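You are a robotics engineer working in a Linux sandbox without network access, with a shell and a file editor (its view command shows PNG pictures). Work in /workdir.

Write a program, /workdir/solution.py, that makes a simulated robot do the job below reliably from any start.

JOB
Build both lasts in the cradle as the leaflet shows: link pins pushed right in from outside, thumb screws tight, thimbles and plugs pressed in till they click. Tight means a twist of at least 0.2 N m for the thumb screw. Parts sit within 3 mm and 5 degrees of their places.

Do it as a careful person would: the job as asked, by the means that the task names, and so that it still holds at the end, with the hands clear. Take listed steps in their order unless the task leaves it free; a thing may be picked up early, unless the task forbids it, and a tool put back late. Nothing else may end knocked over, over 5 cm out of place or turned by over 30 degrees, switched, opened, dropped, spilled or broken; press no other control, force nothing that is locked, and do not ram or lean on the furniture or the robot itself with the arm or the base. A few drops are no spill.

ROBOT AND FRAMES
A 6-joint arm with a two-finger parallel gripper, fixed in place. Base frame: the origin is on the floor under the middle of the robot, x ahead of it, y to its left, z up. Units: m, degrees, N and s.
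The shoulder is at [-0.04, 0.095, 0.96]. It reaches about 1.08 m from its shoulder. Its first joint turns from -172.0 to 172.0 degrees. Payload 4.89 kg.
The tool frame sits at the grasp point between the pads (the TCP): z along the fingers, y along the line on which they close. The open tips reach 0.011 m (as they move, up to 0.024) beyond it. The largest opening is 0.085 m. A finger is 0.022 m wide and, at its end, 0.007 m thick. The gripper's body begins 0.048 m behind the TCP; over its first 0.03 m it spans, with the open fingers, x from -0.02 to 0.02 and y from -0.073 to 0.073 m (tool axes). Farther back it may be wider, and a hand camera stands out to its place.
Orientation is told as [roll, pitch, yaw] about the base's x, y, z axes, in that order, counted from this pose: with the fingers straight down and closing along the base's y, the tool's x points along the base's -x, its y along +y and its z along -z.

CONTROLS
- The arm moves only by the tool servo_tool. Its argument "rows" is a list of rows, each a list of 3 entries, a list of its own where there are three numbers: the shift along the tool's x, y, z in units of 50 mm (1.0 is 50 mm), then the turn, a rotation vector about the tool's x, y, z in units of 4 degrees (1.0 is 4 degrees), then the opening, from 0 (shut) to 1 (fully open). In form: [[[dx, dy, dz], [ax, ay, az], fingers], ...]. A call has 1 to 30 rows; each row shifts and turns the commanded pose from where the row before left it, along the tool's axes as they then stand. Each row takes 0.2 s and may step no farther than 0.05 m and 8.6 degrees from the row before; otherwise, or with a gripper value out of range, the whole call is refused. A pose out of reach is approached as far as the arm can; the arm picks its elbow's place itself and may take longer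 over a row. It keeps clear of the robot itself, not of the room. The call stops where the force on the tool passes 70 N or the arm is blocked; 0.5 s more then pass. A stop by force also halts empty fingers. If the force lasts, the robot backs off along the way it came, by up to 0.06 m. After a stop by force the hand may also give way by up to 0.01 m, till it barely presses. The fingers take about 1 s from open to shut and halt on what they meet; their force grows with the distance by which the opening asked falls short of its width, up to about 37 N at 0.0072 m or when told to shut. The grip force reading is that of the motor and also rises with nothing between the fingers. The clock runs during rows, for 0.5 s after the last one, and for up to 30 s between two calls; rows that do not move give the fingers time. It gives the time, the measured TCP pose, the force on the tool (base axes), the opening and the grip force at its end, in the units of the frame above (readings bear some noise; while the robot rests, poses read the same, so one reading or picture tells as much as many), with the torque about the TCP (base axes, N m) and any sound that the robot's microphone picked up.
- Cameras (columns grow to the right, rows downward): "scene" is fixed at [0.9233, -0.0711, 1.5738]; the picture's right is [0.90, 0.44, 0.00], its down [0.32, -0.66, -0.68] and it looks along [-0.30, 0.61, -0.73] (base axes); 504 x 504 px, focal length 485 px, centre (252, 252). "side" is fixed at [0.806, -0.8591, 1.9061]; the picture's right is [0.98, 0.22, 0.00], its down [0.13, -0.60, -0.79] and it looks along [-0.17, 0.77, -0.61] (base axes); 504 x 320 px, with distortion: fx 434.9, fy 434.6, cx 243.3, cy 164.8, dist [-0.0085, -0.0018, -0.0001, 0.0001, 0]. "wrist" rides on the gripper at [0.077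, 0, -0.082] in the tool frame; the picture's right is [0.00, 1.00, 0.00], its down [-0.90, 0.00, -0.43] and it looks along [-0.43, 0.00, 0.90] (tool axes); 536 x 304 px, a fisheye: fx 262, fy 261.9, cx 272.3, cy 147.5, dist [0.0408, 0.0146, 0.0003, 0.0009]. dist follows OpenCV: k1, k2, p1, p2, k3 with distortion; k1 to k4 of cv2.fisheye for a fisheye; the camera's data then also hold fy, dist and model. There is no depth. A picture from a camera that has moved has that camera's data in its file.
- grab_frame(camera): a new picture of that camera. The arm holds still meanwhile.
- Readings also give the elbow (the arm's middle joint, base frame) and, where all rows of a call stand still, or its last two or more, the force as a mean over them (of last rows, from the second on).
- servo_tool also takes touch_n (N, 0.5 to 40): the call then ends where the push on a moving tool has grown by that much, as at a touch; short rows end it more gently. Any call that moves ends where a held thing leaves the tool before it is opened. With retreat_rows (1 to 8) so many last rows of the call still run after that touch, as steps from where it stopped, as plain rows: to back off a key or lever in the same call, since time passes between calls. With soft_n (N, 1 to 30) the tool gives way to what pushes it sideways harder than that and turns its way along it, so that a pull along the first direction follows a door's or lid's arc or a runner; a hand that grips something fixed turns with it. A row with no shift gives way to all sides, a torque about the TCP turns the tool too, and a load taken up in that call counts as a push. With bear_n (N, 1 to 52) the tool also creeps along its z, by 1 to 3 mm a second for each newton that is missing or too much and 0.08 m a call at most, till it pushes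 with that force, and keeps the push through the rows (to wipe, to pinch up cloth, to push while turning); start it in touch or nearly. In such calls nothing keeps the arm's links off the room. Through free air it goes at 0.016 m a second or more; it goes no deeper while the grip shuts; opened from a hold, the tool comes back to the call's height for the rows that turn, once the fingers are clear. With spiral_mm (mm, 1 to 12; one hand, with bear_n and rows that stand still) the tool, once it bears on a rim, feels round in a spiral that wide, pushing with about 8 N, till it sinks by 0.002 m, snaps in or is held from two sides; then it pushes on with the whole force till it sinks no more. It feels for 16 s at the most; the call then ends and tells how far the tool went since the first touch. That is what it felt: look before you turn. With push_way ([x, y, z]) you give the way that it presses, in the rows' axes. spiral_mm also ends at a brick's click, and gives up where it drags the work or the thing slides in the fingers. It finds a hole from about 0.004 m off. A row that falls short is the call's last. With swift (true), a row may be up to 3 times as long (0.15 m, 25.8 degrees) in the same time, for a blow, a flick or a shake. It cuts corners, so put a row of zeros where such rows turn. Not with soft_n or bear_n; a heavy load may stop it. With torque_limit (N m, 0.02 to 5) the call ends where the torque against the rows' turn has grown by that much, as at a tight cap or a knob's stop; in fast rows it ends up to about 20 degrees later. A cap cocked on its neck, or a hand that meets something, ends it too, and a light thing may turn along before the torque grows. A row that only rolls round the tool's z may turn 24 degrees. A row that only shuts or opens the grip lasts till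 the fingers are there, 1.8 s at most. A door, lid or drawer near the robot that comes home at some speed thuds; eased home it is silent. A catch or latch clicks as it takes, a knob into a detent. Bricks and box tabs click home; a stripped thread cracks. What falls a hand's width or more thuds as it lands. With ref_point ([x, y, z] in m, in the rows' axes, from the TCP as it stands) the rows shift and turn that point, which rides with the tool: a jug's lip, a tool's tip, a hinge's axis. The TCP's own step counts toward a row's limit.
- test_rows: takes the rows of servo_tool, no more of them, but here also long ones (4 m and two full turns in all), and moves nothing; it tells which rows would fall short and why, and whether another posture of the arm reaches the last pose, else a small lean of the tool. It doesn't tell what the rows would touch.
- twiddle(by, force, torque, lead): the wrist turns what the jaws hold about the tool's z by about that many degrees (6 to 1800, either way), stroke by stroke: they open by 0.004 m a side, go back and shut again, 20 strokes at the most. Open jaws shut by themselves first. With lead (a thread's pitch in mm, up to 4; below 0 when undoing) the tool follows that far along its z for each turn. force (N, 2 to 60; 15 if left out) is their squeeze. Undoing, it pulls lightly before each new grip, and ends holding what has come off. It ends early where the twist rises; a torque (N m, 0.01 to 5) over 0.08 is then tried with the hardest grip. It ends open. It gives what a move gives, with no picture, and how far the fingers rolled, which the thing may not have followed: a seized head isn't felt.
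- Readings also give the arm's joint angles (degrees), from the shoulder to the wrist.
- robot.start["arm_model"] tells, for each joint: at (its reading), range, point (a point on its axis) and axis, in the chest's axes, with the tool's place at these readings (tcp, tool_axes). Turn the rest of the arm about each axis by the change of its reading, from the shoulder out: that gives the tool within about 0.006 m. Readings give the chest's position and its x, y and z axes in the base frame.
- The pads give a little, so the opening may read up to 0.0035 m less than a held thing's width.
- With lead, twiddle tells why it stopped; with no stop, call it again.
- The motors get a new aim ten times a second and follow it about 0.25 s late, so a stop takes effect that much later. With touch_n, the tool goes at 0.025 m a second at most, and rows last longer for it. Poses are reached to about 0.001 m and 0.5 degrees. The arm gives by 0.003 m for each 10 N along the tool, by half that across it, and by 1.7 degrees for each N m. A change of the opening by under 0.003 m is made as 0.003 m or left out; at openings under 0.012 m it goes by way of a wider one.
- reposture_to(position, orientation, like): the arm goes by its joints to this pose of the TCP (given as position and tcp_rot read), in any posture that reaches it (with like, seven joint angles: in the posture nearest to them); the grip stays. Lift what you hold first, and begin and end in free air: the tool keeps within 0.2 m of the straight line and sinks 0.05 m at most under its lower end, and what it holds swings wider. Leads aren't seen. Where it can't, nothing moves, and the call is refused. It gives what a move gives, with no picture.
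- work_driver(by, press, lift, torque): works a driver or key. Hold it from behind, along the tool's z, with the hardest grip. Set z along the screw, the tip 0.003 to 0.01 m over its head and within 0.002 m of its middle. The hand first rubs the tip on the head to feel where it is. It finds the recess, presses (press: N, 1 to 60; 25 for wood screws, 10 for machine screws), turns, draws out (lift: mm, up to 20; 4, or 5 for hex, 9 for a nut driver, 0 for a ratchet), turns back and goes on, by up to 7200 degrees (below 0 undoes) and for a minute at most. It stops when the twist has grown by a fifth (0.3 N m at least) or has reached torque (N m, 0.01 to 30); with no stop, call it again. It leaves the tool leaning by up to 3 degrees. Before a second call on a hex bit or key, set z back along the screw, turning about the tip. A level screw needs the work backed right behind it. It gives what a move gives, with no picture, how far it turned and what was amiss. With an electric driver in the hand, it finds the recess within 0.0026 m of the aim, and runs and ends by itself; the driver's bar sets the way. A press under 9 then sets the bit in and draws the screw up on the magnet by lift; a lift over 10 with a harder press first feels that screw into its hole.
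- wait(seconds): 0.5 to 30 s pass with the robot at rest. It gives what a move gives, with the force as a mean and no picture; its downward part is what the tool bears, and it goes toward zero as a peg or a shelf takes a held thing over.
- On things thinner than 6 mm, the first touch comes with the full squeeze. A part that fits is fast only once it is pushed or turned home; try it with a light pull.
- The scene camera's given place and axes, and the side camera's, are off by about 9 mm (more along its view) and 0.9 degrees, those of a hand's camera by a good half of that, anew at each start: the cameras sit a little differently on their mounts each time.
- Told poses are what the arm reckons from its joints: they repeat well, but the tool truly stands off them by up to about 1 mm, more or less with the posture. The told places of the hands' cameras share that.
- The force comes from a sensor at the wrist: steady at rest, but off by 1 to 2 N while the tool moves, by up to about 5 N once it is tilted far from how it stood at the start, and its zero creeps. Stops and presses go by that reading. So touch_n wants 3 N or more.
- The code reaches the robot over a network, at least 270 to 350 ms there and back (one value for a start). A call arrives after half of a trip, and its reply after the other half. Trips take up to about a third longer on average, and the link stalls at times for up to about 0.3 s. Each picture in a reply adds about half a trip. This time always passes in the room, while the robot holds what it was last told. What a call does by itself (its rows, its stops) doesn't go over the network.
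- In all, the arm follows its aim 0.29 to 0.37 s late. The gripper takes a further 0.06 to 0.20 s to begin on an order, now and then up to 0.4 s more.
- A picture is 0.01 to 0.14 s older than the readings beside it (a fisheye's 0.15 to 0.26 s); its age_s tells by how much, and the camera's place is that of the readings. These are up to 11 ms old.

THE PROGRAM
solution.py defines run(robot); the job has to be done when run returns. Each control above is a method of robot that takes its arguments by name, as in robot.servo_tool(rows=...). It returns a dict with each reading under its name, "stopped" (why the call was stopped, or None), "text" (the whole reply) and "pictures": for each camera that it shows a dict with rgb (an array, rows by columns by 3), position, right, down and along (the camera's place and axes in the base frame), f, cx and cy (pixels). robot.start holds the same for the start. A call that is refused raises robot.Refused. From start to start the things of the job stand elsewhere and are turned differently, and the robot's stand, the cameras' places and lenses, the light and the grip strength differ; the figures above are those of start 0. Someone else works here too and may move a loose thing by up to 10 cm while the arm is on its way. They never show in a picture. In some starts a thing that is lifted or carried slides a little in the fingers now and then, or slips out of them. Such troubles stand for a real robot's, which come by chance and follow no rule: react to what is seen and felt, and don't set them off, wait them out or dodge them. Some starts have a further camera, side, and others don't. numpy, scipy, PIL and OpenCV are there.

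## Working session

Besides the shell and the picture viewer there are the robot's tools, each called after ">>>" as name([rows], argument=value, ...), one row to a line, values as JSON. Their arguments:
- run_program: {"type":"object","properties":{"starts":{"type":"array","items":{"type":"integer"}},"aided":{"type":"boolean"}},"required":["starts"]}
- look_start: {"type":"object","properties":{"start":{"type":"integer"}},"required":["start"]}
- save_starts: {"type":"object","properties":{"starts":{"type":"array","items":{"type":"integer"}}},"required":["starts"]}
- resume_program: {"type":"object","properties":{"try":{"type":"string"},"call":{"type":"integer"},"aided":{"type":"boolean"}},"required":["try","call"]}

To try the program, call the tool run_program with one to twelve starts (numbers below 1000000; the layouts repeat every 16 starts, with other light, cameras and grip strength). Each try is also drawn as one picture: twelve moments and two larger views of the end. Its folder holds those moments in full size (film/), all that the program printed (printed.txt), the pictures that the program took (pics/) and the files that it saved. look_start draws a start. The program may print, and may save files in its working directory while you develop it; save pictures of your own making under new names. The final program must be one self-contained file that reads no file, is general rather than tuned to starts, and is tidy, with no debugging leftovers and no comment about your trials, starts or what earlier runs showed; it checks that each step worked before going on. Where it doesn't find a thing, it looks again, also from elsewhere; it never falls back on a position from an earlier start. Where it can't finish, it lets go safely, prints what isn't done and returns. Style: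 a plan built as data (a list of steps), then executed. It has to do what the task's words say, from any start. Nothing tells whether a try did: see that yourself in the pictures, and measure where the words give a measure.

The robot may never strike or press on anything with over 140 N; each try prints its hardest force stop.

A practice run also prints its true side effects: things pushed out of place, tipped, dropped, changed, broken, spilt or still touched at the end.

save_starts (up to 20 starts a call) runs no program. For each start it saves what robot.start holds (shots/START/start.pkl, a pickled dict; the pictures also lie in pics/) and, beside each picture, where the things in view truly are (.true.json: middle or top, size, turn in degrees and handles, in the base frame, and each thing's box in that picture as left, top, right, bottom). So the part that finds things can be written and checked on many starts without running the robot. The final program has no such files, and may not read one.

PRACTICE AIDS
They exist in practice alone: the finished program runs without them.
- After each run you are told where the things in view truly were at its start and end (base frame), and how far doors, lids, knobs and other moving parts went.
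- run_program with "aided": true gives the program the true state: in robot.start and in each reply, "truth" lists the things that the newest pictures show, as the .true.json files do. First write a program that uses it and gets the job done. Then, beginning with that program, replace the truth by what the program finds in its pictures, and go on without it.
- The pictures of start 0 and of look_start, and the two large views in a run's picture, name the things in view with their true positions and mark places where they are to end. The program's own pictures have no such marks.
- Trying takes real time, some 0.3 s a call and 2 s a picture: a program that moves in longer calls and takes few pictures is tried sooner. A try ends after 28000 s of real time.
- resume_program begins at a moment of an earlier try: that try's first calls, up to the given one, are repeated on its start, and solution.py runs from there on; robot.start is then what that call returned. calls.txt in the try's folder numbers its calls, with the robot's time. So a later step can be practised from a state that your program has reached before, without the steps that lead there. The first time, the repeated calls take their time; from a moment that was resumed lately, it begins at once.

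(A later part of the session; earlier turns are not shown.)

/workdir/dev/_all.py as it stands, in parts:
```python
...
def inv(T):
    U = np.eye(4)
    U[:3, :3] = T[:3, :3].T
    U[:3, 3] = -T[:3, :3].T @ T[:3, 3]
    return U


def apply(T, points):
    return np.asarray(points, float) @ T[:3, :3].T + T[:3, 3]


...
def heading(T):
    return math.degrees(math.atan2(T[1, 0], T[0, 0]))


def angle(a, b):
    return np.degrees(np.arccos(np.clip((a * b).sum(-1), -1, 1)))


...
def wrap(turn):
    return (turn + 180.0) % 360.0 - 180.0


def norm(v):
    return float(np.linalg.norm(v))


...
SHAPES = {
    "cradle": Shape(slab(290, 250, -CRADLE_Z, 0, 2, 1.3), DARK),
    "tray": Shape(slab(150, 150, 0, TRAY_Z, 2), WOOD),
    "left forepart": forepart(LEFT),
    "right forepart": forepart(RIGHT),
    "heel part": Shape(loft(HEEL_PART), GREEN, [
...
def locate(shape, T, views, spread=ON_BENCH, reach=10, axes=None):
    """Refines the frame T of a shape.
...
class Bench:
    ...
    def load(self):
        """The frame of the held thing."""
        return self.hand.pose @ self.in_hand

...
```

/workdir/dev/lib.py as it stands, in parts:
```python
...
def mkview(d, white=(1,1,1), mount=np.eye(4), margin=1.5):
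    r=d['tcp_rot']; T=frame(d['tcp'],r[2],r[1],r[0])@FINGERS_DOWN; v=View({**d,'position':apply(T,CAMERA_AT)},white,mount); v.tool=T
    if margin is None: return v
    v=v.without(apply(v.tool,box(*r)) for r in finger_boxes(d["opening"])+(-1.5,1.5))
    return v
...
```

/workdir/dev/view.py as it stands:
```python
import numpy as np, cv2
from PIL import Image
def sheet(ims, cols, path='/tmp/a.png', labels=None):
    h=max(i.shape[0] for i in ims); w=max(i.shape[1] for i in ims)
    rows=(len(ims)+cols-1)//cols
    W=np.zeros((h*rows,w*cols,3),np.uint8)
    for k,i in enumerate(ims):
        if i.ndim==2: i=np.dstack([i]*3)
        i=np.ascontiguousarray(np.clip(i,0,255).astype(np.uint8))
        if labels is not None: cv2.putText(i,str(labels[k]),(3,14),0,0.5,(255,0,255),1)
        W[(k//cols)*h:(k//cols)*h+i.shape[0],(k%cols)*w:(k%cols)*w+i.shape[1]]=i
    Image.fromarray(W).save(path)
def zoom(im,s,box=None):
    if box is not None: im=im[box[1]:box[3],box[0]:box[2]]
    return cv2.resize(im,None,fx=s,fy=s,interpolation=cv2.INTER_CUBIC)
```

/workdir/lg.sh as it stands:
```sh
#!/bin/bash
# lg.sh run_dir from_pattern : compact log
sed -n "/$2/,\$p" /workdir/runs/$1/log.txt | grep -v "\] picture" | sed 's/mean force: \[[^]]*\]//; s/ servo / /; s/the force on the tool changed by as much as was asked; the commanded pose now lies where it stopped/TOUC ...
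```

```bash
cd /workdir/dev && cat > t68.py <<'EOF'
exec(open('lib.py').read())
cases=pickle.load(open('/tmp/watch_cases.pkl','rb'))
SP=(8,3,8,3,8,3)
def err(kind,T,truth):
    m=apply(T,SHAPES[kind].middle); t=min((t for t in truth if t['name']==kind),key=lambda t:norm(m-t['centre']))
    return norm(m-t['centre'])*1e3, wrap(heading(T)-t['yaw']), angle(T[:3,2],Z), t['tilt']
rows=[]
for run,white,mount,p1,p2 in cases:
    kind=p2['held']; sh=SHAPES[kind]; v1,v2=mkview(p1,white,mount),mkview(p2,white,mount); ih=p2['in_hand']
    if not any(t['name']==kind for t in p2['truth']): continue
    out={}
    e0=err(kind,v2.tool@ih,p2['truth'])
    r1={k:locate(sh,v1.tool@ih,[v1],SP,k) for k in (2,3,6)}
    r2={(a,k):locate(sh,v2.tool@inv(v1.tool)@r1[a].T,[v2],SP,k) for a in (2,3,6) for k in (2,3,6,16)}
    rows.append(dict(run=run,n=p2['n'],kind=kind,e0=e0,r1=r1,r2=r2,ih=ih,t1=v1.tool,t2=v2.tool,truth=p2['truth']))
pickle.dump([{**r,'r1':{k:vars(v) for k,v in r['r1'].items()},'r2':{k:vars(v) for k,v in r['r2'].items()}} for r in rows],open('/tmp/watch_rows.pkl','wb'))
for r in rows:
    a=r['r2'][6,16]
    if np.abs(a.values).max()>1.3 or r['e0'][0]>2.2 or r['e0'][3]>0:
        print(r['run'],r['n'],r['kind'],'e0',np.round(r['e0'],1))
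        print('    take',*[f"[{k}] {v.values.round(1)} s={v.support:.2f} n={v.count}" for k,v in r['r1'].items() if k!=2])
        for key in ((6,16),(3,3),(3,16)):
            v=r['r2'][key]; seen0=inv(r['t1'])@r['r1'][key[0]].T; new=v.T@inv(seen0)@r['ih']
            print('    watch',key,v.values.round(1),f"s={v.support:.2f} n={v.count}",'->',np.round(err(r['kind'],new,r['truth']),1))
EOF
time python t68.py > /tmp/t68.out; wc -l /tmp/t68.out; cat /tmp/t68.out | sed 's/  */ /g' | head -190
```

```text
135 /tmp/t68.out
024_start10 146 heel part e0 [1.1 0. 0.1 0. ]
 take [3] [-0.7 0.1 -0. 0.1 -1.3 0.4] s=0.89 n=132 [6] [-0.4 0.1 0.3 0.1 -0.7 0.6] s=0.92 n=136
 watch (6, 16) [-1.2 1.2 -1.1 0. -2.4 3. ] s=0.78 n=143 -> [3. 3. 2.5 0. ]
 watch (3, 3) [-0.5 1.3 -0.8 0. -1.1 3.2] s=0.78 n=136 -> [2.5 3.2 1.2 0. ]
 watch (3, 16) [-0.5 1.2 -0.9 0. -1.1 3. ] s=0.78 n=136 -> [2.6 3. 1.2 0. ]
024_start5 237 heel part e0 [ 0.8 -0. 0.1 0. ]
 take [3] [-0.7 -0.3 -0.1 -0. -1.2 -0.9] s=0.88 n=97 [6] [-0.7 -0.3 -0.1 -0. -1.2 -0.9] s=0.89 n=98
 watch (6, 16) [-0.4 -1. -0.2 -0.1 -0.3 -2.6] s=0.89 n=127 -> [ 1. -2.6 0.3 0. ]
 watch (3, 3) [-0. -0.9 0.2 -0.1 0.7 -2.4] s=0.90 n=118 -> [ 1.2 -2.4 0.7 0. ]
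 watch (3, 16) [-0.5 -1. -0.2 -0.1 -0.4 -2.6] s=0.89 n=125 -> [ 1. -2.6 0.5 0. ]
024_start6 123 heel part e0 [0.6 0.2 0. 0. ]
 take [3] [-0.9 0.2 -0.5 -0.2 -1.7 0.7] s=0.89 n=100 [6] [-0.9 0.4 -0.5 -0.2 -1.7 1.1] s=0.88 n=100
 watch (6, 16) [-0.8 0.8 0.2 0.1 -0.6 2.3] s=0.90 n=130 -> [0.8 2.4 0.6 0. ]
 watch (3, 3) [-0.4 0.3 0.3 0.1 0.1 0.9] s=0.89 n=103 -> [0.5 1. 0.2 0. ]
 watch (3, 16) [-0.8 0.9 0.3 0.1 -0.6 2.6] s=0.90 n=131 -> [0.9 2.8 0.5 0. ]
024_start8 146 heel part e0 [20.9 3.8 0.4 1. ]
 take [3] [-1.6 -0.1 0.1 -0.1 -2.9 -0.3] s=0.88 n=156 [6] [-1.9 -0.1 0. -0.1 -3.4 -0.3] s=0.88 n=158
 watch (6, 16) [ -1.2 0.5 -19. -0. 3.1 -3.6] s=0.80 n=156 -> [2.5 0.2 3. 1. ]
 watch (3, 3) [ 1.7 1. -14.9 1.1 8.4 -0.5] s=0.68 n=137 -> [7.3 3.4 8.3 1. ]
 watch (3, 16) [ -2. 1.2 -17. 1.6 1.3 0.6] s=0.75 n=144 -> [3.9 4.5 1.7 1. ]
026_start10 83 heel part e0 [ 1.2 -0.1 0.2 0. ]
 take [3] [-0.9 0. -0.3 0.1 -1.8 0.2] s=0.88 n=127 [6] [-1. 0. -0.4 0.1 -1.9 0.1] s=0.85 n=126
 watch (6, 16) [-0.5 1.3 -0.5 0.1 -0.9 2.8] s=0.73 n=134 -> [2.2 2.7 0.7 0. ]
 watch (3, 3) [-0.5 1.1 -0.9 -0.1 -0.9 2. ] s=0.66 n=106 -> [2.3 1.9 0.7 0. ]
 watch (3, 16) [-0.5 1.3 -0.4 0. -0.9 2.9] s=0.76 n=135 -> [2.1 2.8 0.7 0. ]
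028_start1 81 heel part e0 [ 1.2 -0.1 0.3 0. ]
 take [3] [-0.6 0. -0.3 0.1 -1.1 0.2] s=0.92 n=153 [6] [-0.2 0.1 -0.1 0. -0.2 0.2] s=0.91 n=161
 watch (6, 16) [-1.8 0.2 0.5 0.1 -2.4 0.4] s=0.90 n=156 -> [1.4 0.3 2.7 0. ]
 watch (3, 3) [-0.9 0.3 0.8 0.1 -0.6 0.4] s=0.87 n=156 -> [1.5 0.3 0.9 0. ]
 watch (3, 16) [-0.7 0.3 0.9 0.1 -0.2 0.4] s=0.88 n=152 -> [1.5 0.3 0.5 0. ]
028_start5 59 heel part e0 [1. 0. 0.1 0. ]
 take [3] [-0.5 -0.3 -0.1 -0. -1. -1. ] s=0.91 n=99 [6] [-0.7 -0.5 -0.1 -0. -1.2 -1.5] s=0.90 n=98
 watch (6, 16) [-0.2 -1. 0.2 0. 0.2 -2.7] s=0.90 n=124 -> [ 1.7 -2.7 0.2 0. ]
 watch (3, 3) [-0.2 -0.7 0.3 0.1 0.1 -1.9] s=0.89 n=106 -> [ 1.5 -1.9 0.1 0. ]
 watch (3, 16) [ 0. -1.1 0.5 0. 0.7 -2.9] s=0.89 n=112 -> [ 2. -2.9 0.7 0. ]
028_start9 44 right forepart e0 [ 0.9 -0.1 0.1 0. ]
 take [3] [ 0.1 0.4 1. 1.4 -1. -0. ] s=0.71 n=181 [6] [ 0.1 0.3 1.1 1.1 -1. -0. ] s=0.70 n=179
 watch (6, 16) [-0.4 -0.6 -0.9 -1.4 1.1 -0. ] s=0.73 n=189 -> [ 1. -0.1 1.6 0. ]
 watch (3, 3) [-0.4 -0.4 -0.7 -0.8 1.1 -0. ] s=0.75 n=194 -> [ 0.8 -0.1 1.2 0. ]
 watch (3, 16) [-0.4 -0.7 -0.8 -1.7 1.1 -0. ] s=0.73 n=189 -> [ 1. -0.1 1.9 0. ]
028_start9 82 heel part e0 [ 1.1 -0.3 0.1 0. ]
 take [3] [-1.6 0.1 -0.4 0.2 -2.9 0.5] s=0.88 n=168 [6] [-1.6 0.1 -0.4 0.2 -2.9 0.5] s=0.89 n=170
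 watch (6, 16) [-0.7 -0.2 1.6 -0.2 -0.6 0.1] s=0.88 n=158 -> [ 2.1 -0.2 0.6 0. ]
 watch (3, 3) [-0.6 -0.2 1.6 -0.2 -0.5 0.1] s=0.89 n=160 -> [ 2.1 -0.2 0.5 0. ]
 watch (3, 16) [-0.7 -0.2 1.6 -0.2 -0.6 0.1] s=0.88 n=158 -> [ 2.1 -0.2 0.6 0. ]
029_start20 98 heel part e0 [ 1.6 -0.2 0.1 0. ]
 take [3] [-1.1 -0.1 -0.3 -0.2 -2. -0.6] s=0.88 n=146 [6] [-1.1 0.1 -1.2 -0. -2.2 0.2] s=0.86 n=133
 watch (6, 16) [-1.5 -0. 1.1 -0.5 -1.1 -0.5] s=0.85 n=145 -> [ 2.2 -0.7 1.3 0. ]
 watch (3, 3) [-1.4 0. 0.4 -0.3 -1. 0.1] s=0.87 n=148 -> [ 1.7 -0.1 1.2 0. ]
 watch (3, 16) [-1.4 0.1 0.3 -0.3 -1.1 0.2] s=0.87 n=148 -> [ 1.6 -0.1 1.2 0. ]
029_start20 337 cone block e0 [ 1.1 -0.8 0.2 0. ]
 take [3] [-0.3 0.1 1. -0.5 0.7 -0.3] s=0.90 n=149 [6] [ 0.4 -0.5 -1.6 -0.3 -1.2 0.2] s=0.90 n=129
 watch (6, 16) [-0.9 1. 3.8 -1. 2.6 -0.3] s=0.92 n=173 -> [ 4.7 -1.1 2.8 0. ]
 watch (3, 3) [-0.3 0.4 1.2 -0.8 0.7 0.1] s=0.92 n=174 -> [ 2.1 -0.6 1.1 0. ]
 watch (3, 16) [-0.3 0.5 1.2 -0.9 0.7 0.1] s=0.92 n=173 -> [ 2.1 -0.6 1.1 0. ]
029_start22 59 heel part e0 [1.1 0.1 0.2 0. ]
 take [3] [-1.2 -0. 0.3 0.1 -2.2 -0.2] s=0.92 n=176 [6] [-1.1 -0. 0.3 0.1 -2.2 -0.2] s=0.93 n=175
 watch (6, 16) [-1.9 -0. -0.3 0. -2.9 0.5] s=0.85 n=160 -> [1.6 0.6 2.8 0. ]
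 watch (3, 3) [-1.1 -0.1 0.4 -0.1 -1.2 0.1] s=0.85 n=164 -> [0.6 0.2 1.1 0. ]
 watch (3, 16) [-1.9 -0. -0.3 0. -2.8 0.5] s=0.85 n=160 -> [1.5 0.6 2.7 0. ]
029_start23 230 cone block e0 [1.3 0.1 0. 0. ]
 take [3] [-0.3 -0.1 0.8 -0.4 0.3 -0.4] s=0.86 n=146 [6] [-0.3 -0.1 0.8 -0.4 0.3 -0.4] s=0.86 n=146
 watch (6, 16) [ 0.2 -0.3 -1.5 -0. -0.8 0.3] s=0.77 n=124 -> [1.3 0.4 0.8 0. ]
 watch (3, 3) [-0.2 -0. 0.1 -0.1 0.3 0. ] s=0.78 n=129 -> [1.4 0.1 0.3 0. ]
 watch (3, 16) [ 0.2 -0.3 -1.5 -0. -0.8 0.3] s=0.77 n=124 -> [1.3 0.4 0.8 0. ]
030_start16 253 cone block e0 [ 1. -0.4 0.1 0. ]
 take [3] [-0.5 -0.4 1. 0. -1. -0.4] s=0.85 n=105 [6] [-0.5 -0.4 1. -0. -0.9 -0.5] s=0.85 n=105
 watch (6, 16) [-3.1 -2.5 5.7 -0.6 -5.8 -2.9] s=0.58 n=86 -> [ 7.6 -3.3 5.8 0. ]
 watch (3, 3) [-0.2 -0.2 0.1 -0.3 0.3 -0.3] s=0.62 n=75 -> [ 1.1 -0.7 0.3 0. ]
 watch (3, 16) [-0.2 -0.3 0.1 -0.3 0.4 -0.4] s=0.62 n=72 -> [ 1.1 -0.7 0.4 0. ]
030_start16 273 cone block e0 [ 0.8 -0.1 0.3 0. ]
 take [3] [-0.4 -0.3 0.8 -0.2 -0.7 -0.4] s=0.91 n=115 [6] [-0.4 -0.3 0.8 -0.2 -0.7 -0.4] s=0.91 n=115
 watch (6, 16) [ 0.3 0.7 -1.6 0.9 2. 1.1] s=0.78 n=89 -> [1.3 1. 2. 0. ]
 watch (3, 3) [ 0.3 0.7 -1.6 0.9 2. 1.1] s=0.78 n=88 -> [1.3 1. 2. 0. ]
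 watch (3, 16) [ 0.3 0.7 -1.6 0.9 2. 1.1] s=0.78 n=89 -> [1.3 1. 2. 0. ]
030_start25 45 right forepart e0 [0.5 0.3 0.2 0. ]
 take [3] [-0.1 0.1 0.1 0.4 0.3 -0.1] s=0.75 n=147 [6] [-0. 0.1 0.1 0.4 0.3 -0. ] s=0.74 n=147
 watch (6, 16) [-0.7 -1.2 -2. -2.2 2. -0.6] s=0.58 n=127 -> [ 2.4 -0.3 2.9 0. ]
 watch (3, 3) [-0.1 -0.1 0.1 0. 0.1 -0.1] s=0.78 n=152 -> [0.5 0.2 0.3 0. ]
 watch (3, 16) [-0.7 -1.2 -2. -2.2 2. -0.5] s=0.58 n=126 -> [ 2.3 -0.3 2.9 0. ]
030_start26 83 heel part e0 [1. 0.1 0.1 0. ]
 take [3] [-1.4 0. -0.1 0.1 -2.7 0.2] s=0.89 n=164 [6] [-1. 0. -0. 0. -2. 0.1] s=0.92 n=153
 watch (6, 16) [-1.4 -0. 0.1 -0. -1.9 0.1] s=0.89 n=173 -> [1.1 0.3 1.8 0. ]
 watch (3, 3) [-1. 0. 0.2 -0. -1.4 0.1] s=0.89 n=174 -> [1. 0.3 1.3 0. ]
 watch (3, 16) [-1. -0. 0.2 -0. -1.3 0.1] s=0.88 n=174 -> [1. 0.2 1.2 0. ]
030_start27 57 heel part e0 [ 0.8 -0.3 0.1 0. ]
 take [3] [ 0.1 0.5 0.4 -0.1 0.1 1.3] s=0.89 n=114 [6] [-0.1 0.6 0.2 -0.1 -0.2 1.8] s=0.91 n=124
 watch (6, 16) [-0.9 0. -0.2 -0.1 -1.5 0.2] s=0.90 n=139 -> [ 0.9 -0. 1.5 0. ]
 watch (3, 3) [-0.6 0.2 -0.1 -0.1 -0.8 0.6] s=0.91 n=135 -> [0.9 0.4 0.8 0. ]
 watch (3, 16) [-1. 0.2 -0.3 -0.1 -1.7 0.6] s=0.91 n=139 -> [1.1 0.4 1.7 0. ]
030_start29 223 cone block e0 [ 0.7 -0.5 0.1 0. ]
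 take [3] [-0.5 0.2 1.1 -0.3 0.2 -0.1] s=0.86 n=156 [6] [-0.5 0.2 1.1 -0.3 0.2 -0.1] s=0.87 n=157
 watch (6, 16) [ 0.3 -0.4 -1.4 0. -1.1 0.2] s=0.81 n=137 -> [ 1.4 -0.3 1.2 0. ]
 watch (3, 3) [-0. -0.1 -0.1 0.1 -0. -0. ] s=0.74 n=133 -> [ 0.7 -0.6 0.1 0. ]
 watch (3, 16) [ 0.3 -0.4 -1.5 0. -1.1 0.2] s=0.81 n=137 -> [ 1.5 -0.3 1.2 0. ]
030_start31 57 heel part e0 [ 2.2 -0.1 0.2 2. ]
 take [3] [ 0.2 -0.1 -0.1 0.2 0.4 -0.5] s=0.85 n=121 [6] [ 0.2 -0.1 -0.1 0.2 0.4 -0.5] s=0.85 n=120
 watch (6, 16) [-1.3 1.1 -1. -2.4 -2.1 0.3] s=0.92 n=135 -> [1.7 0.2 2.9 2. ]
 watch (3, 3) [-1.2 1.1 -1. -2.4 -1.9 0.3] s=0.91 n=138 -> [1.7 0.3 2.8 2. ]
 watch (3, 16) [-1.2 1.1 -1. -2.4 -2. 0.3] s=0.92 n=135 -> [1.7 0.2 2.9 2. ]
030_start31 81 heel part e0 [ 0.3 -0.3 0.3 0. ]
 take [3] [ 0.3 -0.1 -0.4 0.2 0.5 -0.3] s=0.88 n=128 [6] [ 0.4 -0.1 -0.5 0.2 0.6 -0.2] s=0.88 n=124
 watch (6, 16) [-2.4 0.1 0.3 -0.9 -3.8 -0.6] s=0.90 n=128 -> [ 2.3 -0.8 3.9 0. ]
 watch (3, 3) [-0.8 0.2 0. -0.3 -0.8 0.4] s=0.90 n=131 -> [0.6 0.2 0.8 0. ]
 watch (3, 16) [-2.4 0.2 0.3 -0.8 -3.7 -0.4] s=0.90 n=128 -> [ 2.2 -0.7 3.7 0. ]
030_start31 246 cone block e0 [ 0.9 -0.7 0.2 0. ]
 take [3] [-0.1 0.1 0.1 0.1 0.1 0.2] s=0.83 n=116 [6] [-0.5 -0.7 1. -0. -0.8 -0.8] s=0.88 n=129
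 watch (6, 16) [-0. 1. -1. 0.1 1.4 1.1] s=0.75 n=100 -> [1.8 0.4 1.2 0. ]
 watch (3, 3) [-0.3 0.4 -0.2 -0.1 0.7 0.3] s=0.75 n=100 -> [ 1.1 -0.4 0.5 0. ]
 watch (3, 16) [-0.3 0.3 -0.2 -0. 0.7 0.3] s=0.74 n=99 -> [ 1.1 -0.4 0.5 0. ]
030_start34 31 left forepart e0 [ 1.4 -2.8 0.2 2. ]
 take [3] [-0.1 0.1 0.1 0.1 -0.3 0. ] s=0.91 n=156 [6] [-0.1 0.1 0.1 0.1 -0.3 0. ] s=0.91 n=156
 watch (6, 16) [-0.7 -0.1 -1. 1.2 -1.7 2.4] s=0.93 n=161 -> [ 0.5 -0.4 2. 2. ]
 watch (3, 3) [-0.7 -0.1 -1. 1.2 -1.7 2.4] s=0.93 n=160 -> [ 0.5 -0.4 2. 2. ]
 watch (3, 16) [-0.7 -0.1 -1. 1.2 -1.7 2.4] s=0.93 n=161 -> [ 0.5 -0.4 2. 2. ]
030_start34 44 right forepart e0 [19.6 1.2 0.1 2. ]
 take [3] [-0. -0.2 0. 0.2 -0.2 -0.2] s=0.95 n=159 [6] [-0. -0.2 0. 0.2 -0.2 -0.2] s=0.95 n=159
 watch (6, 16) [ 0.5 0.4 -18.9 -2.7 13.3 -1.1] s=0.35 n=71 -> [ 1.7 -0.3 13.5 2. ]
 watch (3, 3) [ 0.7 -0.5 -11. 0.6 10.2 -1. ] s=0.22 n=37 -> [ 8.7 0.2 10.1 2. ]
 watch (3, 16) [ 0.5 0.4 -18.9 -2.7 13.2 -1.1] s=0.35 n=72 -> [ 1.7 -0.3 13.4 2. ]
030_start38 57 heel part e0 [1.2 0.1 0.3 0. ]
 take [3] [-0.1 -0. -0.1 0. -0.2 -0.1] s=0.88 n=134 [6] [-0. -0. -0.2 0. -0.2 -0.1] s=0.87 n=132
 watch (6, 16) [ 0.6 -2.3 -1.6 -0.4 1.1 -5.4] s=0.77 n=127 -> [ 2.6 -5.3 0.9 0. ]
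 watch (3, 3) [-0.4 -0.1 0.3 -0.1 -0.1 0.4] s=0.57 n=88 -> [1.4 0.6 0.3 0. ]
 watch (3, 16) [ 0.7 -2.3 -1.6 -0.4 1.1 -5.4] s=0.77 n=127 -> [ 2.6 -5.3 0.9 0. ]
030_start38 82 heel part e0 [1.5 0.1 0.3 0. ]
 take [3] [-0.2 -0. 0.1 -0.1 -0.4 -0.1] s=0.60 n=95 [6] [ 1.2 -2.2 -2.3 -0.2 1.2 -5.5] s=0.72 n=127
 watch (6, 16) [-4. 1.8 6.5 -1.2 -4.4 3. ] s=0.75 n=121 -> [8.9 3.2 4.7 0. ]
 watch (3, 3) [-0.3 0.6 -0. -0.2 0.2 1.6] s=0.82 n=126 -> [1.7 1.8 0. 0. ]
 watch (3, 16) [-0.4 0.6 0. -0.2 0.1 1.6] s=0.82 n=124 -> [1.7 1.7 0.1 0. ]
030_start38 122 heel part e0 [1. 0.1 0.2 0. ]
 take [3] [ 0.1 -0.1 -0.6 0. 0.1 -0.1] s=0.64 n=97 [6] [ 1.1 -2.1 -2.3 -0. 1.1 -4.9] s=0.72 n=113
 watch (6, 16) [-3.1 2.6 4.5 -0.7 -3. 5.8] s=0.86 n=134 -> [6.5 5.9 3.2 0. ]
 watch (3, 3) [-1.4 0.9 2.2 -0.7 -1.4 1.4] s=0.84 n=123 -> [3.2 1.5 1.7 0. ]
 watch (3, 16) [-1.4 0.9 2.1 -0.7 -1.4 1.5] s=0.84 n=120 -> [3.2 1.6 1.7 0. ]
real	2m33.485s
user	4m19.109s
sys	0m42.370s
```

```bash
cd /workdir/dev && cat > t69.py <<'EOF'
exec(open('lib.py').read())
cases=pickle.load(open('/tmp/watch_cases.pkl','rb'))
rows={(r['run'],r['n']):r for r in pickle.load(open('/tmp/watch_rows.pkl','rb'))}
out=[]
for run,white,mount,p1,p2 in cases:
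    r=rows.get((run,p2['n']))
    if not r: continue
    sh=SHAPES[r['kind']]; v2=mkview(p2,white,mount); seen=inv(r['t1'])@r['r1'][3]['T']
    f=[locate(sh,v2.tool@U,[v2],(s,)*6,2).support for s in (0.02,0.1,0.2) for U in (r['ih'],seen)]
    w=r['r2'][3,16]
    out.append((w['support']-max(f[:2]),run,p2['n'],r['kind'],np.round(r['e0'],1),np.round(f,2),round(w['support'],2),w['values'].round(1)))
for o in sorted(out,key=lambda o:-o[0])[:26]: print(round(o[0],2),*o[1:])
print(sorted(round(max(o[5][:2]),2) for o in out)[:30])
EOF
time python t69.py | sed 's/  */ /g'
```

```text
0.66 030_start34 31 left forepart [ 1.4 -2.8 0.2 2. ] [0.27 0.26 0.28 0.27 0.27 0.26] 0.93 [-0.7 -0.1 -1. 1.2 -1.7 2.4]
0.65 024_start8 146 heel part [20.9 3.8 0.4 1. ] [0.1 0.1 0.09 0.1 0.09 0.1 ] 0.75 [ -2. 1.2 -17. 1.6 1.3 0.6]
0.41 030_start31 57 heel part [ 2.2 -0.1 0.2 2. ] [0.5 0.47 0.51 0.47 0.59 0.48] 0.92 [-1.2 1.1 -1. -2.4 -2. 0.3]
0.31 030_start34 44 right forepart [19.6 1.2 0.1 2. ] [0.04 0.04 0.04 0.04 0.05 0.07] 0.35 [ 0.5 0.4 -18.9 -2.7 13.2 -1.1]
0.27 030_start16 68 heel part [0.6 0. 0.1 0. ] [0.64 0.66 0.83 0.85 0.87 0.9 ] 0.93 [0. 0.4 0.6 0.2 0.7 0.2]
0.27 030_start38 57 heel part [1.2 0.1 0.3 0. ] [0.48 0.5 0.52 0.55 0.54 0.56] 0.77 [ 0.7 -2.3 -1.6 -0.4 1.1 -5.4]
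0.22 030_start24 320 cone block [ 1.6 -0.7 0.4 0. ] [0.72 0.72 0.79 0.77 0.89 0.9 ] 0.94 [-0.5 0.5 1.3 -0.4 0.7 -0. ]
0.21 023_start2 373 cone block [ 0.4 -0.4 0.2 0. ] [0.71 0.68 0.81 0.84 0.88 0.91] 0.92 [-0.3 -0. 0.9 0.2 0.5 -0.3]
0.21 030_start38 122 heel part [1. 0.1 0.2 0. ] [0.61 0.63 0.61 0.62 0.64 0.65] 0.84 [-1.4 0.9 2.1 -0.7 -1.4 1.5]
0.19 029_start21 239 cone block [ 1.1 -0.1 0.2 0. ] [0.62 0.69 0.66 0.83 0.78 0.88] 0.88 [-0.1 0.2 0.7 0.2 0.4 -0.1]
0.18 028_start9 82 heel part [ 1.1 -0.3 0.1 0. ] [0.7 0.66 0.79 0.75 0.85 0.79] 0.88 [-0.7 -0.2 1.6 -0.2 -0.6 0.1]
0.14 026_start10 83 heel part [ 1.2 -0.1 0.2 0. ] [0.61 0.61 0.67 0.67 0.7 0.67] 0.76 [-0.5 1.3 -0.4 0. -0.9 2.9]
0.13 024_start6 150 heel part [ 0.4 -0.1 0.5 0. ] [0.74 0.76 0.79 0.81 0.85 0.85] 0.89 [-0.7 -0.6 0.3 -0.2 -0.3 -1.4]
0.13 030_start25 83 heel part [0.4 0.1 0.1 0. ] [0.76 0.77 0.87 0.84 0.9 0.87] 0.89 [-1. 0.1 1.3 -0.1 -0.8 -0.6]
0.12 023_start12 109 left forepart [ 0.8 -0.4 0.1 0. ] [0.79 0.77 0.83 0.82 0.9 0.88] 0.91 [ 0. 0.5 -0.2 0.6 0.2 0.2]
0.12 024_start10 146 heel part [1.1 0. 0.1 0. ] [0.66 0.64 0.66 0.64 0.66 0.64] 0.78 [-0.5 1.2 -0.9 0. -1.1 3. ]
0.12 030_start38 82 heel part [1.5 0.1 0.3 0. ] [0.65 0.7 0.65 0.71 0.72 0.72] 0.82 [-0.4 0.6 0. -0.2 0.1 1.6]
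0.11 028_start9 57 heel part [1.2 0.1 0.1 0. ] [0.71 0.78 0.76 0.81 0.85 0.83] 0.88 [-0.7 -0.1 1.3 -0. 0.2 0.3]
0.1 029_start20 98 heel part [ 1.6 -0.2 0.1 0. ] [0.77 0.74 0.8 0.77 0.83 0.85] 0.87 [-1.4 0.1 0.3 -0.3 -1.1 0.2]
0.09 030_start27 79 heel part [1.4 0.1 0.3 0. ] [0.77 0.85 0.83 0.89 0.87 0.92] 0.94 [-0.8 -0.3 0. -0.1 -0.7 -0.3]
0.09 023_start9 100 heel part [ 1.5 -0. 0.3 0. ] [0.78 0.78 0.76 0.79 0.78 0.83] 0.87 [-1.1 0.2 1.2 0. -0.8 0.2]
0.09 023_start7 247 heel part [0.5 0. 0.2 0. ] [0.73 0.83 0.8 0.84 0.86 0.87] 0.92 [-1.3 -0.2 0.2 -0. -0.9 -0.2]
0.08 028_start9 44 right forepart [ 0.9 -0.1 0.1 0. ] [0.65 0.44 0.73 0.54 0.75 0.76] 0.73 [-0.4 -0.7 -0.8 -1.7 1.1 -0. ]
0.08 030_start29 81 heel part [ 0.4 -0.2 0.2 0. ] [0.85 0.85 0.9 0.9 0.91 0.93] 0.93 [-0.1 -0.1 0.1 -0.4 -0.4 0.4]
0.08 029_start22 46 right forepart [1.7 0.1 0.1 0. ] [0.87 0.88 0.9 0.93 0.93 0.94] 0.96 [-0.2 0. -0.1 -0.1 0.1 0.1]
0.08 023_start12 138 heel part [0.4 0.1 0.3 0. ] [0.81 0.8 0.85 0.84 0.84 0.87] 0.89 [-0.5 0.2 0.1 -0.1 0.1 0.3]
[np.float64(0.04), np.float64(0.1), np.float64(0.27), np.float64(0.5), np.float64(0.5), np.float64(0.61), np.float64(0.61), np.float64(0.63), np.float64(0.65), np.float64(0.66), np.float64(0.66), np.float64(0.69), np.float64(0.7), np.float64(0.7), np.float64(0.71), np.float64(0.71), np.float64(0.72), np.float64(0.74), np.float64(0.75), np.float64(0.76), np.float64(0.76), np.float64(0.76), np.float64(0.77), np.float64(0.77), np.float64(0.77), np.float64(0.77), np.float64(0.77), np.float64(0.78), np.float64(0.78), np.float64(0.78)]
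real	0m40.518s
user	1m8.161s
sys	0m10.352s
```

```bash
cd /workdir/dev && sed -i "s/w\['support'\]-max(f\[:2\])/w['support']-f[4]/; s/\[:26\]/[:10]/; \$d" t69.py && python t69.py | sed 's/  */ /g'; cd /workdir; ./lg.sh 030_start28 "STEP 5" | sed -n '1,/STEP 9/p' | cut -c1-200
```

```text
0.66 024_start8 146 heel part [20.9 3.8 0.4 1. ] [0.1 0.1 0.09 0.1 0.09 0.1 ] 0.75 [ -2. 1.2 -17. 1.6 1.3 0.6]
0.66 030_start34 31 left forepart [ 1.4 -2.8 0.2 2. ] [0.27 0.26 0.28 0.27 0.27 0.26] 0.93 [-0.7 -0.1 -1. 1.2 -1.7 2.4]
0.33 030_start31 57 heel part [ 2.2 -0.1 0.2 2. ] [0.5 0.47 0.51 0.47 0.59 0.48] 0.92 [-1.2 1.1 -1. -2.4 -2. 0.3]
0.3 030_start34 44 right forepart [19.6 1.2 0.1 2. ] [0.04 0.04 0.04 0.04 0.05 0.07] 0.35 [ 0.5 0.4 -18.9 -2.7 13.2 -1.1]
0.23 030_start38 57 heel part [1.2 0.1 0.3 0. ] [0.48 0.5 0.52 0.55 0.54 0.56] 0.77 [ 0.7 -2.3 -1.6 -0.4 1.1 -5.4]
0.23 023_start12 399 cone block [ 1.1 -0.9 0.1 0. ] [0.62 0.92 0.64 0.92 0.7 0.93] 0.92 [-0.4 0.4 1. -0.7 0.7 0.1]
0.21 029_start20 337 cone block [ 1.1 -0.8 0.2 0. ] [0.68 0.88 0.7 0.89 0.71 0.9 ] 0.92 [-0.3 0.5 1.2 -0.9 0.7 0.1]
0.2 024_start6 734 cone block [1. 0.1 0.2 0. ] [0.71 0.92 0.69 0.91 0.72 0.92] 0.92 [-0.2 -0. 0.2 0.1 0.2 -0.1]
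0.2 030_start38 122 heel part [1. 0.1 0.2 0. ] [0.61 0.63 0.61 0.62 0.64 0.65] 0.84 [-1.4 0.9 2.1 -0.7 -1.4 1.5]
0.2 030_start28 323 cone block [ 0.4 -0.9 0.2 0. ] [0.66 0.87 0.67 0.88 0.71 0.9 ] 0.91 [-0.3 0.2 0.7 -0.6 0.4 -0.1]
== STEP 5 [77] set in the right heel part
 [78] 193s 15 p=[502.8,285.9,891.5] r=[-0.2,-0.2,41.2] F=[0.4,0.2,-0.4] o=72.1 g=0.0 
 fit inspect heel part v=[ 0.3 -0.2 0. 0. 0. 0.1] s=0.96 n=199 at [-118.6 -182.1 -3.7] err [ 0.3 -0.9 0.6] 0.2 tilt 0
 TAKE heel part at [-165,-179,39] w=54 cost=-100 lean=0 err [ 0.3 -0.9 0.6] 0.2 tilt 0
 [80] 199s 24 {'touch_n': 6} p=[503.2,286.5,791.6] r=[-0.2,-0.2,41.2] F=[-0.1,0.4,0.1] o=72.1 g=0.0 
 [81] 202s 1 p=[503.2,286.6,791.8] r=[-0.2,-0.2,41.2] F=[0.3,0.2,0.0] o=53.7 g=28.0 
 HELD heel part [82] truth-belief in tool [0.3 0.3 0.6] tilt 0
 fit take heel part v=[ 0.1 0.3 0. 0. 0. -0.1] s=0.94 n=159 at [-118.5 -181.9 -3.8] err [ 0.4 -0.6 0.6] 0.1 tilt 0
 fit take heel part v=[ 0. -0. -0. -0.2 -0.1 -0.2] s=0.92 n=157 at [-118.4 -182.3 -4. ] err [ 0.5 -0.6 0.6] -0.1 tilt 0
 [83] 207s 17 p=[481.7,432.8,851.2] r=[-0.2,-0.3,44.9] F=[-0.1,0.2,-2.3] o=53.7 g=28.4 
 HELD heel part [84] truth-belief in tool [0.9 0.3 0.1] tilt 0
 fit watch_load heel part v=[-0.7 0.1 0.7 -0. -0.3 -0. ] s=0.89 n=148 at [-30.7 -59.9 -0.3] err [ 0.2 -0.3 0.7] -0.4 tilt 0
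 [85] 210s 8 {'touch_n': 5} p=[481.7,432.9,823.3] r=[-0.2,-0.2,44.9] F=[-0.1,0.2,-2.1] o=53.7 g=28.5 
 [86] 212s 3 p=[483.9,434.2,822.8] r=[-0.2,-0.2,44.9] F=[0.3,0.5,-2.5] o=53.7 g=28.7 
 lined [-0.1 -0.1 -1. -0. 0. -0.1]
 [87] 217s 20 {'touch_n': 5} p=[484.1,434.3,799.8] r=[-0.2,-0.3,44.9] F=[0.2,0.1,2.2] o=53.7 g=29.0 
 letgo heel part [ 0.2 -0.2 0.1 0. -0.1 -0.1] at [-75,-60,47]
 [88] 219s 1 p=[483.8,434.1,799.8] r=[-0.2,-0.3,44.9] F=[0.0,-0.1,0.2] o=72.1 g=0.0 
 [89] 221s 6 p=[483.3,434.5,892.8] r=[-0.2,-0.3,44.9] F=[0.0,0.0,-0.8] o=72.1 g=0.0 
 [90] 224s 10 p=[546.0,495.8,866.4] r=[-0.2,14.9,44.9] F=[-0.1,0.9,0.4] o=59.9 g=0.0 
 fit measure right forepart v=[-0. -0.1 0. 0. 0. 0. ] s=0.85 n=221 at [-27.3 -59.8 -0.1] err [-0.7 -1.3 0.6] -0.2 tilt 0
 fit measure heel part v=[0.4 0. 0. 0. 0. 0.1] s=0.83 n=158 at [-27.3 -59.9 0.1] err [ 0.5 -0.1 0.6] -0.0 tilt 0
 [92] 227s 7 p=[546.0,495.7,866.4] r=[-0.2,14.9,44.9] F=[-0.1,1.0,-0.1] o=59.9 g=0.0 
 fit measure right forepart v=[-0. -0. 0. 0. 0. -0.] s=0.85 n=221 at [-27.3 -59.8 -0.1] err [-0.7 -1.3 0.6] -0.2 tilt 0
 fit measure heel part v=[ 0.1 -0.1 0. 0. 0. -0. ] s=0.84 n=161 at [-27.2 -60. 0.1] err [ 0.5 -0.1 0.6] -0.0 tilt 0
 [94] 231s 9 p=[523.4,473.7,848.6] r=[0.0,-0.1,45.0] F=[-0.4,0.8,0.1] o=62.9 g=0.1 
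 [95] 235s 14 {'touch_n': 5} p=[523.3,473.3,814.3] r=[0.0,-0.1,45.0] F=[-0.1,0.3,-0.1] o=62.9 g=0.0 
 [96] 236s 1 p=[523.3,473.1,813.3] r=[0.0,-0.1,45.0] F=[0.2,-0.3,0.3] o=47.5 g=12.2 
 [97] 238s 1 p=[523.3,473.1,813.3] r=[0.0,-0.1,45.0] F=[0.3,0.6,0.4] o=63.2 g=0.1 
 [98] 241s 9 p=[546.2,496.2,866.7] r=[-0.2,14.8,44.9] F=[0.1,0.9,-0.3] o=60.5 g=0.1 
 fit measure right forepart v=[ 0.3 -0. 0. 0. 0. 0.2] s=0.85 n=219 at [-27. -60.1 0.1] err [-0.4 -1.3 0.6] 0.0 tilt 0
 fit measure heel part v=[0.2 0.1 0. 0. 0. 0. ] s=0.83 n=157 at [-27. -59.8 0.1] err [ 0.7 -0. 0.6] -0.0 tilt 0
== STEP 6 [99] put in the left link plate
 [100] 246s 18 p=[191.1,704.6,903.7] r=[-0.2,0.1,47.7] F=[0.4,0.7,-0.3] o=20.5 g=0.0 
 fit inspect tray v=[ 0.3 -0. 0. 0. 0. -0.2] s=0.96 n=119 at [-70.6 388.5 2.6] 
 TAKE link plate at [-99,338,24] w=6 cost=-100 lean=0 err [0.1 0. 0.1] -0.5 tilt 0
 [102] 252s 23 {'touch_n': 6} p=[191.2,705.1,804.0] r=[-0.2,0.1,47.7] F=[0.0,0.3,-0.1] o=20.0 g=0.0 
 [103] 254s 1 p=[191.2,705.1,804.0] r=[-0.2,0.1,47.7] F=[0.1,0.2,0.1] o=5.9 g=28.1 
 [104] 261s 29 p=[437.9,557.1,861.8] r=[-0.3,0.0,44.8] F=[0.0,0.7,-0.8] o=5.9 g=27.5 
 HELD link plate [105] truth-belief in tool [-0.1 0.7 -0.1] tilt 1
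 [106] 263s 3 p=[438.0,557.2,855.5] r=[-0.3,0.0,44.8] F=[-0.1,0.4,-1.4] o=5.9 g=28.2 
 lined [-0.1 -0.4 -0.5 -0.3 -0.1 0.2]
 [107] 265s 25 {'touch_n': 5} p=[437.9,557.3,851.9] r=[-0.3,0.1,44.8] F=[-0.2,0.6,-0.1] o=5.9 g=28.4 row 6: TOUCH2
 [108] 271s 3 {'bear_n': 7,'spiral_mm': 4,'push_way': [-0.0,0.01,1.0]} p=[436.0,557.8,823.8] r=[-0.1,-0.1,44.8] F=[0.2,0.4,0.8] o=5.9 g=28.0 / the tool went since the first touch: [-0.0019,0.0004,-0.0
 letgo link plate [-1.2 1.7 -0.2 -0.1 -0.2 0.2] at [-28,60,44]
 [109] 273s 1 p=[436.0,557.8,823.8] r=[-0.1,-0.1,44.8] F=[0.3,0.4,-0.2] o=20.0 g=0.0 
 [110] 275s 6 p=[436.1,557.5,893.8] r=[-0.1,-0.1,44.8] F=[0.0,0.4,-0.4] o=20.0 g=0.1 
 [111] 278s 8 p=[461.9,580.8,866.7] r=[0.1,15.1,44.8] F=[-0.1,0.9,-0.1] o=59.9 g=0.1 
 fit measure left forepart v=[-0.1 0.4 0. 0. 0. -0.6] s=0.82 n=193 at [-28. 60.9 -0.4] err [ 0.3 -0.6 0.6] -0.6 tilt 0
 fit measure heel part v=[-1.1 0.7 0. 0. 0. 0.5] s=0.86 n=156 at [-29. 61.2 0.5] err [ 1.2 -0.2 0.6] -0.6 tilt 0
 [113] 282s 9 p=[438.1,557.4,848.9] r=[0.1,0.1,44.8] F=[0.1,0.4,0.0] o=62.9 g=0.1 
 [114] 286s 14 {'touch_n': 5} p=[438.4,557.4,814.1] r=[0.1,0.1,44.8] F=[0.1,0.2,0.0] o=62.9 g=0.1 
 [115] 287s 1 p=[438.2,557.6,814.4] r=[0.1,0.1,44.8] F=[-0.4,0.6,0.7] o=47.3 g=11.3 
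 [116] 289s 4 {'touch_n': 10} p=[438.6,557.9,814.4] r=[0.0,0.1,44.8] F=[-0.3,-2.0,2.7] o=47.3 g=10.7 
 [117] 291s 1 p=[438.7,557.9,814.5] r=[0.1,0.1,44.8] F=[0.1,0.1,-0.1] o=62.9 g=0.0 
 [118] 294s 9 p=[461.4,580.8,866.4] r=[0.2,15.1,44.9] F=[0.2,1.0,0.5] o=59.7 g=0.0 
 fit measure left forepart v=[ 0.8 -0.6 0. 0. 0. 0.4] s=0.83 n=190 at [-27.2 59.8 -0. ] err [-0.4 -1.2 0.6] -0.2 tilt 0
 fit measure heel part v=[ 0.1 -0.7 0. 0. 0. -0.5] s=0.86 n=148 at [-28.9 60.1 -0. ] err [ 1.3 -0.8 0.6] -0.2 tilt 0
== STEP 7 [119] put in the right link plate
 [120] 300s 20 p=[742.9,120.9,903.6] r=[0.1,0.0,55.1] F=[0.2,0.5,-0.4] o=19.7 g=0.1 
 fit inspect tray v=[ 1.1 -0. 0. 0. 0. -0.1] s=0.94 n=118 at [ -98. -411. 10.] 
 TAKE link plate at [-119,-464,24] w=6 cost=-100 lean=0 err [ 0.2 -0.7 0.1] -0.2 tilt 0
 [122] 306s 22 {'touch_n': 6} p=[743.2,121.3,803.9] r=[0.1,0.0,55.1] F=[0.2,0.3,-0.3] o=19.7 g=0.0 
 [123] 307s 1 p=[743.1,121.4,804.0] r=[0.1,0.0,54.6] F=[0.1,0.2,0.0] o=5.9 g=28.0 
 [124] 314s 30 p=[556.1,421.2,844.5] r=[0.2,0.0,46.2] F=[0.2,0.1,-1.2] o=5.9 g=28.3 
 [125] 318s 13 p=[523.0,473.1,861.6] r=[0.1,-0.1,44.9] F=[0.2,0.3,-1.3] o=5.9 g=27.7 
 HELD link plate [126] truth-belief in tool [ 0.7 -0.1 -0.3] tilt 0
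 [127] 320s 3 p=[522.8,473.1,855.9] r=[0.1,-0.1,44.9] F=[0.5,0.3,-1.4] o=5.9 g=28.2 
 lined [-0.2 0.5 -0.1 0.1 -0.1 0.2]
 [128] 326s 25 {'touch_n': 5} p=[523.1,473.2,823.9] r=[0.1,-0.1,44.9] F=[-0.1,0.9,0.6] o=5.9 g=28.3 / row 25: TOUCH2
 letgo link plate [-0. 0.2 -0.1 0.1 -0.1 0.2] at [-27,-60,44]
 [129] 328s 1 p=[523.1,473.2,823.9] r=[0.1,-0.1,44.9] F=[-0.1,0.7,0.1] o=20.0 g=0.0 
 [130] 330s 6 p=[522.8,472.9,894.2] r=[0.1,-0.1,44.9] F=[0.2,0.3,-0.1] o=20.0 g=0.0 
 [131] 333s 8 p=[546.5,495.4,866.9] r=[0.0,15.1,44.8] F=[0.2,1.0,0.0] o=59.9 g=0.1 
 fit measure right forepart v=[-0.1 -0.2 0. 0. 0. -0. ] s=0.85 n=207 at [-27.1 -60.3 0.1] err [-0.5 -1.5 0.6] -0.0 tilt 0
 fit measure heel part v=[-0.4 -0.2 0. 0. 0. -0.1] s=0.82 n=146 at [-27.4 -60.2 -0. ] err [ 0.4 -0.2 0.6] -0.2 tilt 0
 [133] 337s 9 p=[523.4,472.8,849.0] r=[0.1,0.2,44.8] F=[0.0,0.3,0.0] o=62.9 g=0.0 
 [134] 341s 14 {'touch_n': 5} p=[523.9,473.5,814.3] r=[0.1,0.2,44.8] F=[0.3,0.4,0.4] o=62.9 g=0.2 
 [135] 342s 1 p=[524.0,473.5,814.4] r=[0.1,0.1,44.8] F=[-0.1,1.2,0.3] o=47.3 g=11.7 
 [136] 344s 1 p=[524.0,473.5,814.4] r=[0.1,0.1,44.8] F=[0.1,0.3,0.1] o=63.2 g=0.1 
 [137] 347s 9 p=[546.6,495.3,867.5] r=[-0.1,14.9,44.8] F=[0.0,1.1,-0.1] o=59.9 g=0.1 
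 fit measure right forepart v=[ 0.2 -0.1 0. 0. 0. 0.2] s=0.84 n=199 at [-26.9 -60.7 0.4] err [-0.3 -0.2 0.6] 0.2 tilt 0
 fit measure heel part v=[0.2 0.1 0. 0. 0. 0.1] s=0.84 n=150 at [-27.2 -60. 0.1] err [ 0.6 -0.1 0.6] -0.0 tilt 0
== STEP 8 [138] push in the left front pin
 [139] 352s 20 p=[95.4,741.9,890.6] r=[0.0,0.1,47.5] F=[0.3,0.6,0.1] o=24.0 g=0.0 
 fit inspect tray v=[-0.2 0. 0. 0. 0. 0.3] s=0.92 n=93 at [-70.8 388.5 2.9] 
 TAKE link pin at [-110,434,26] w=13.5 cost=-100 lean=0 err [ 1. -0.8 -0.1] 89.8 tilt 90
 [141] 359s 24 {'touch_n': 6} p=[95.5,742.2,790.3] r=[0.0,0.1,47.5] F=[0.4,0.4,-0.1] o=24.0 g=0.1 
 [142] 360s 1 p=[95.3,742.3,790.4] r=[0.0,0.1,47.5] F=[-0.6,0.9,0.1] o=13.2 g=28.6 
 [143] 367s 30 p=[381.7,640.9,800.3] r=[0.2,0.0,-45.0] F=[0.3,0.3,-0.1] o=13.2 g=28.9 
 [144] 369s 1 p=[381.7,640.8,800.2] r=[0.2,0.0,-45.0] F=[0.4,0.4,0.2] o=13.2 g=28.7 
 HELD link pin [145] truth-belief in tool [ 1.3 0.3 -0.2] tilt 90
 [146] 371s 3 p=[385.7,636.3,799.8] r=[0.2,0.0,-45.0] F=[0.0,0.6,-0.5] o=13.2 g=28.3 
 lined [ 0. -0.1 0.3 0.2 -0.1 0.2]
 [147] 378s 30 {'touch_n': 5} p=[417.8,604.7,799.8] r=[0.2,0.0,-45.0] F=[0.0,0.6,0.0] o=13.2 g=28.3 
 [148] 380s 9 {'touch_n': 5} p=[421.9,599.5,800.0] r=[0.2,0.4,-44.9] F=[-0.7,0.9,-0.1] o=13.2 g=29.1 row 8: TOUCH2
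 letgo link pin [-0.5 -0.5 0.4 0.2 0.3 0.3] at [-10,70,35]
 [149] 382s 1 p=[421.9,599.5,800.0] r=[0.2,0.4,-44.9] F=[0.3,0.6,-0.1] o=24.0 g=0.0 
 [150] 384s 6 p=[421.8,599.3,894.7] r=[0.2,0.4,-44.9] F=[0.1,0.2,-0.4] o=24.0 g=0.1 
 [151] 390s 20 p=[461.4,580.8,867.1] r=[-0.1,15.0,45.0] F=[0.4,0.9,0.0] o=59.9 g=0.0 
 fit measure left forepart v=[ 0. -0.5 0. 0. 0. 0.7] s=0.85 n=198 at [-27.2 58.3 0.7] err [-1.1 -1. 0.6] -0.4 tilt 0
 fit measure heel part v=[-0.1 -0.3 0. 0. 0. -0.4] s=0.85 n=135 at [-29. 59.5 -0.4] err [ 0.5 -0.4 0.6] -0.6 tilt 0
 [153] 393s 9 p=[440.7,571.2,832.3] r=[-0.1,0.0,45.0] F=[0.3,0.2,0.1] o=84.0 g=0.2 
 [154] 397s 14 {'touch_n': 5} p=[440.5,570.8,798.0] r=[-0.1,0.1,45.0] F=[0.0,0.3,0.1] o=84.0 g=0.1 
 [155] 403s 1 p=[440.6,570.5,798.5] r=[0.0,0.0,45.1] F=[-0.1,-0.8,3.0] o=68.3 g=11.7 
 [156] 404s 1 p=[440.5,570.6,797.3] r=[0.0,0.0,44.6] F=[0.4,0.5,0.2] o=84.0 g=0.1 
 [157] 407s 10 p=[461.1,580.9,867.0] r=[-0.1,14.9,44.7] F=[-0.2,0.5,-0.6] o=59.9 g=0.1 
 fit measure left forepart v=[ 0.2 0.5 0. 0. 0. -0.8] s=0.83 n=184 at [-27. 59.9 -0.1] err [-0.1 -1.2 0.6] -0.3 tilt 0
 fit measure heel part v=[-0. 0.3 0. 0. 0. -0. ] s=0.88 n=140 at [-29. 59.8 -0.5] err [ 0.5 -0.1 0.6] -0.6 tilt 0
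== STEP 9 [158] push in the right front pin
```

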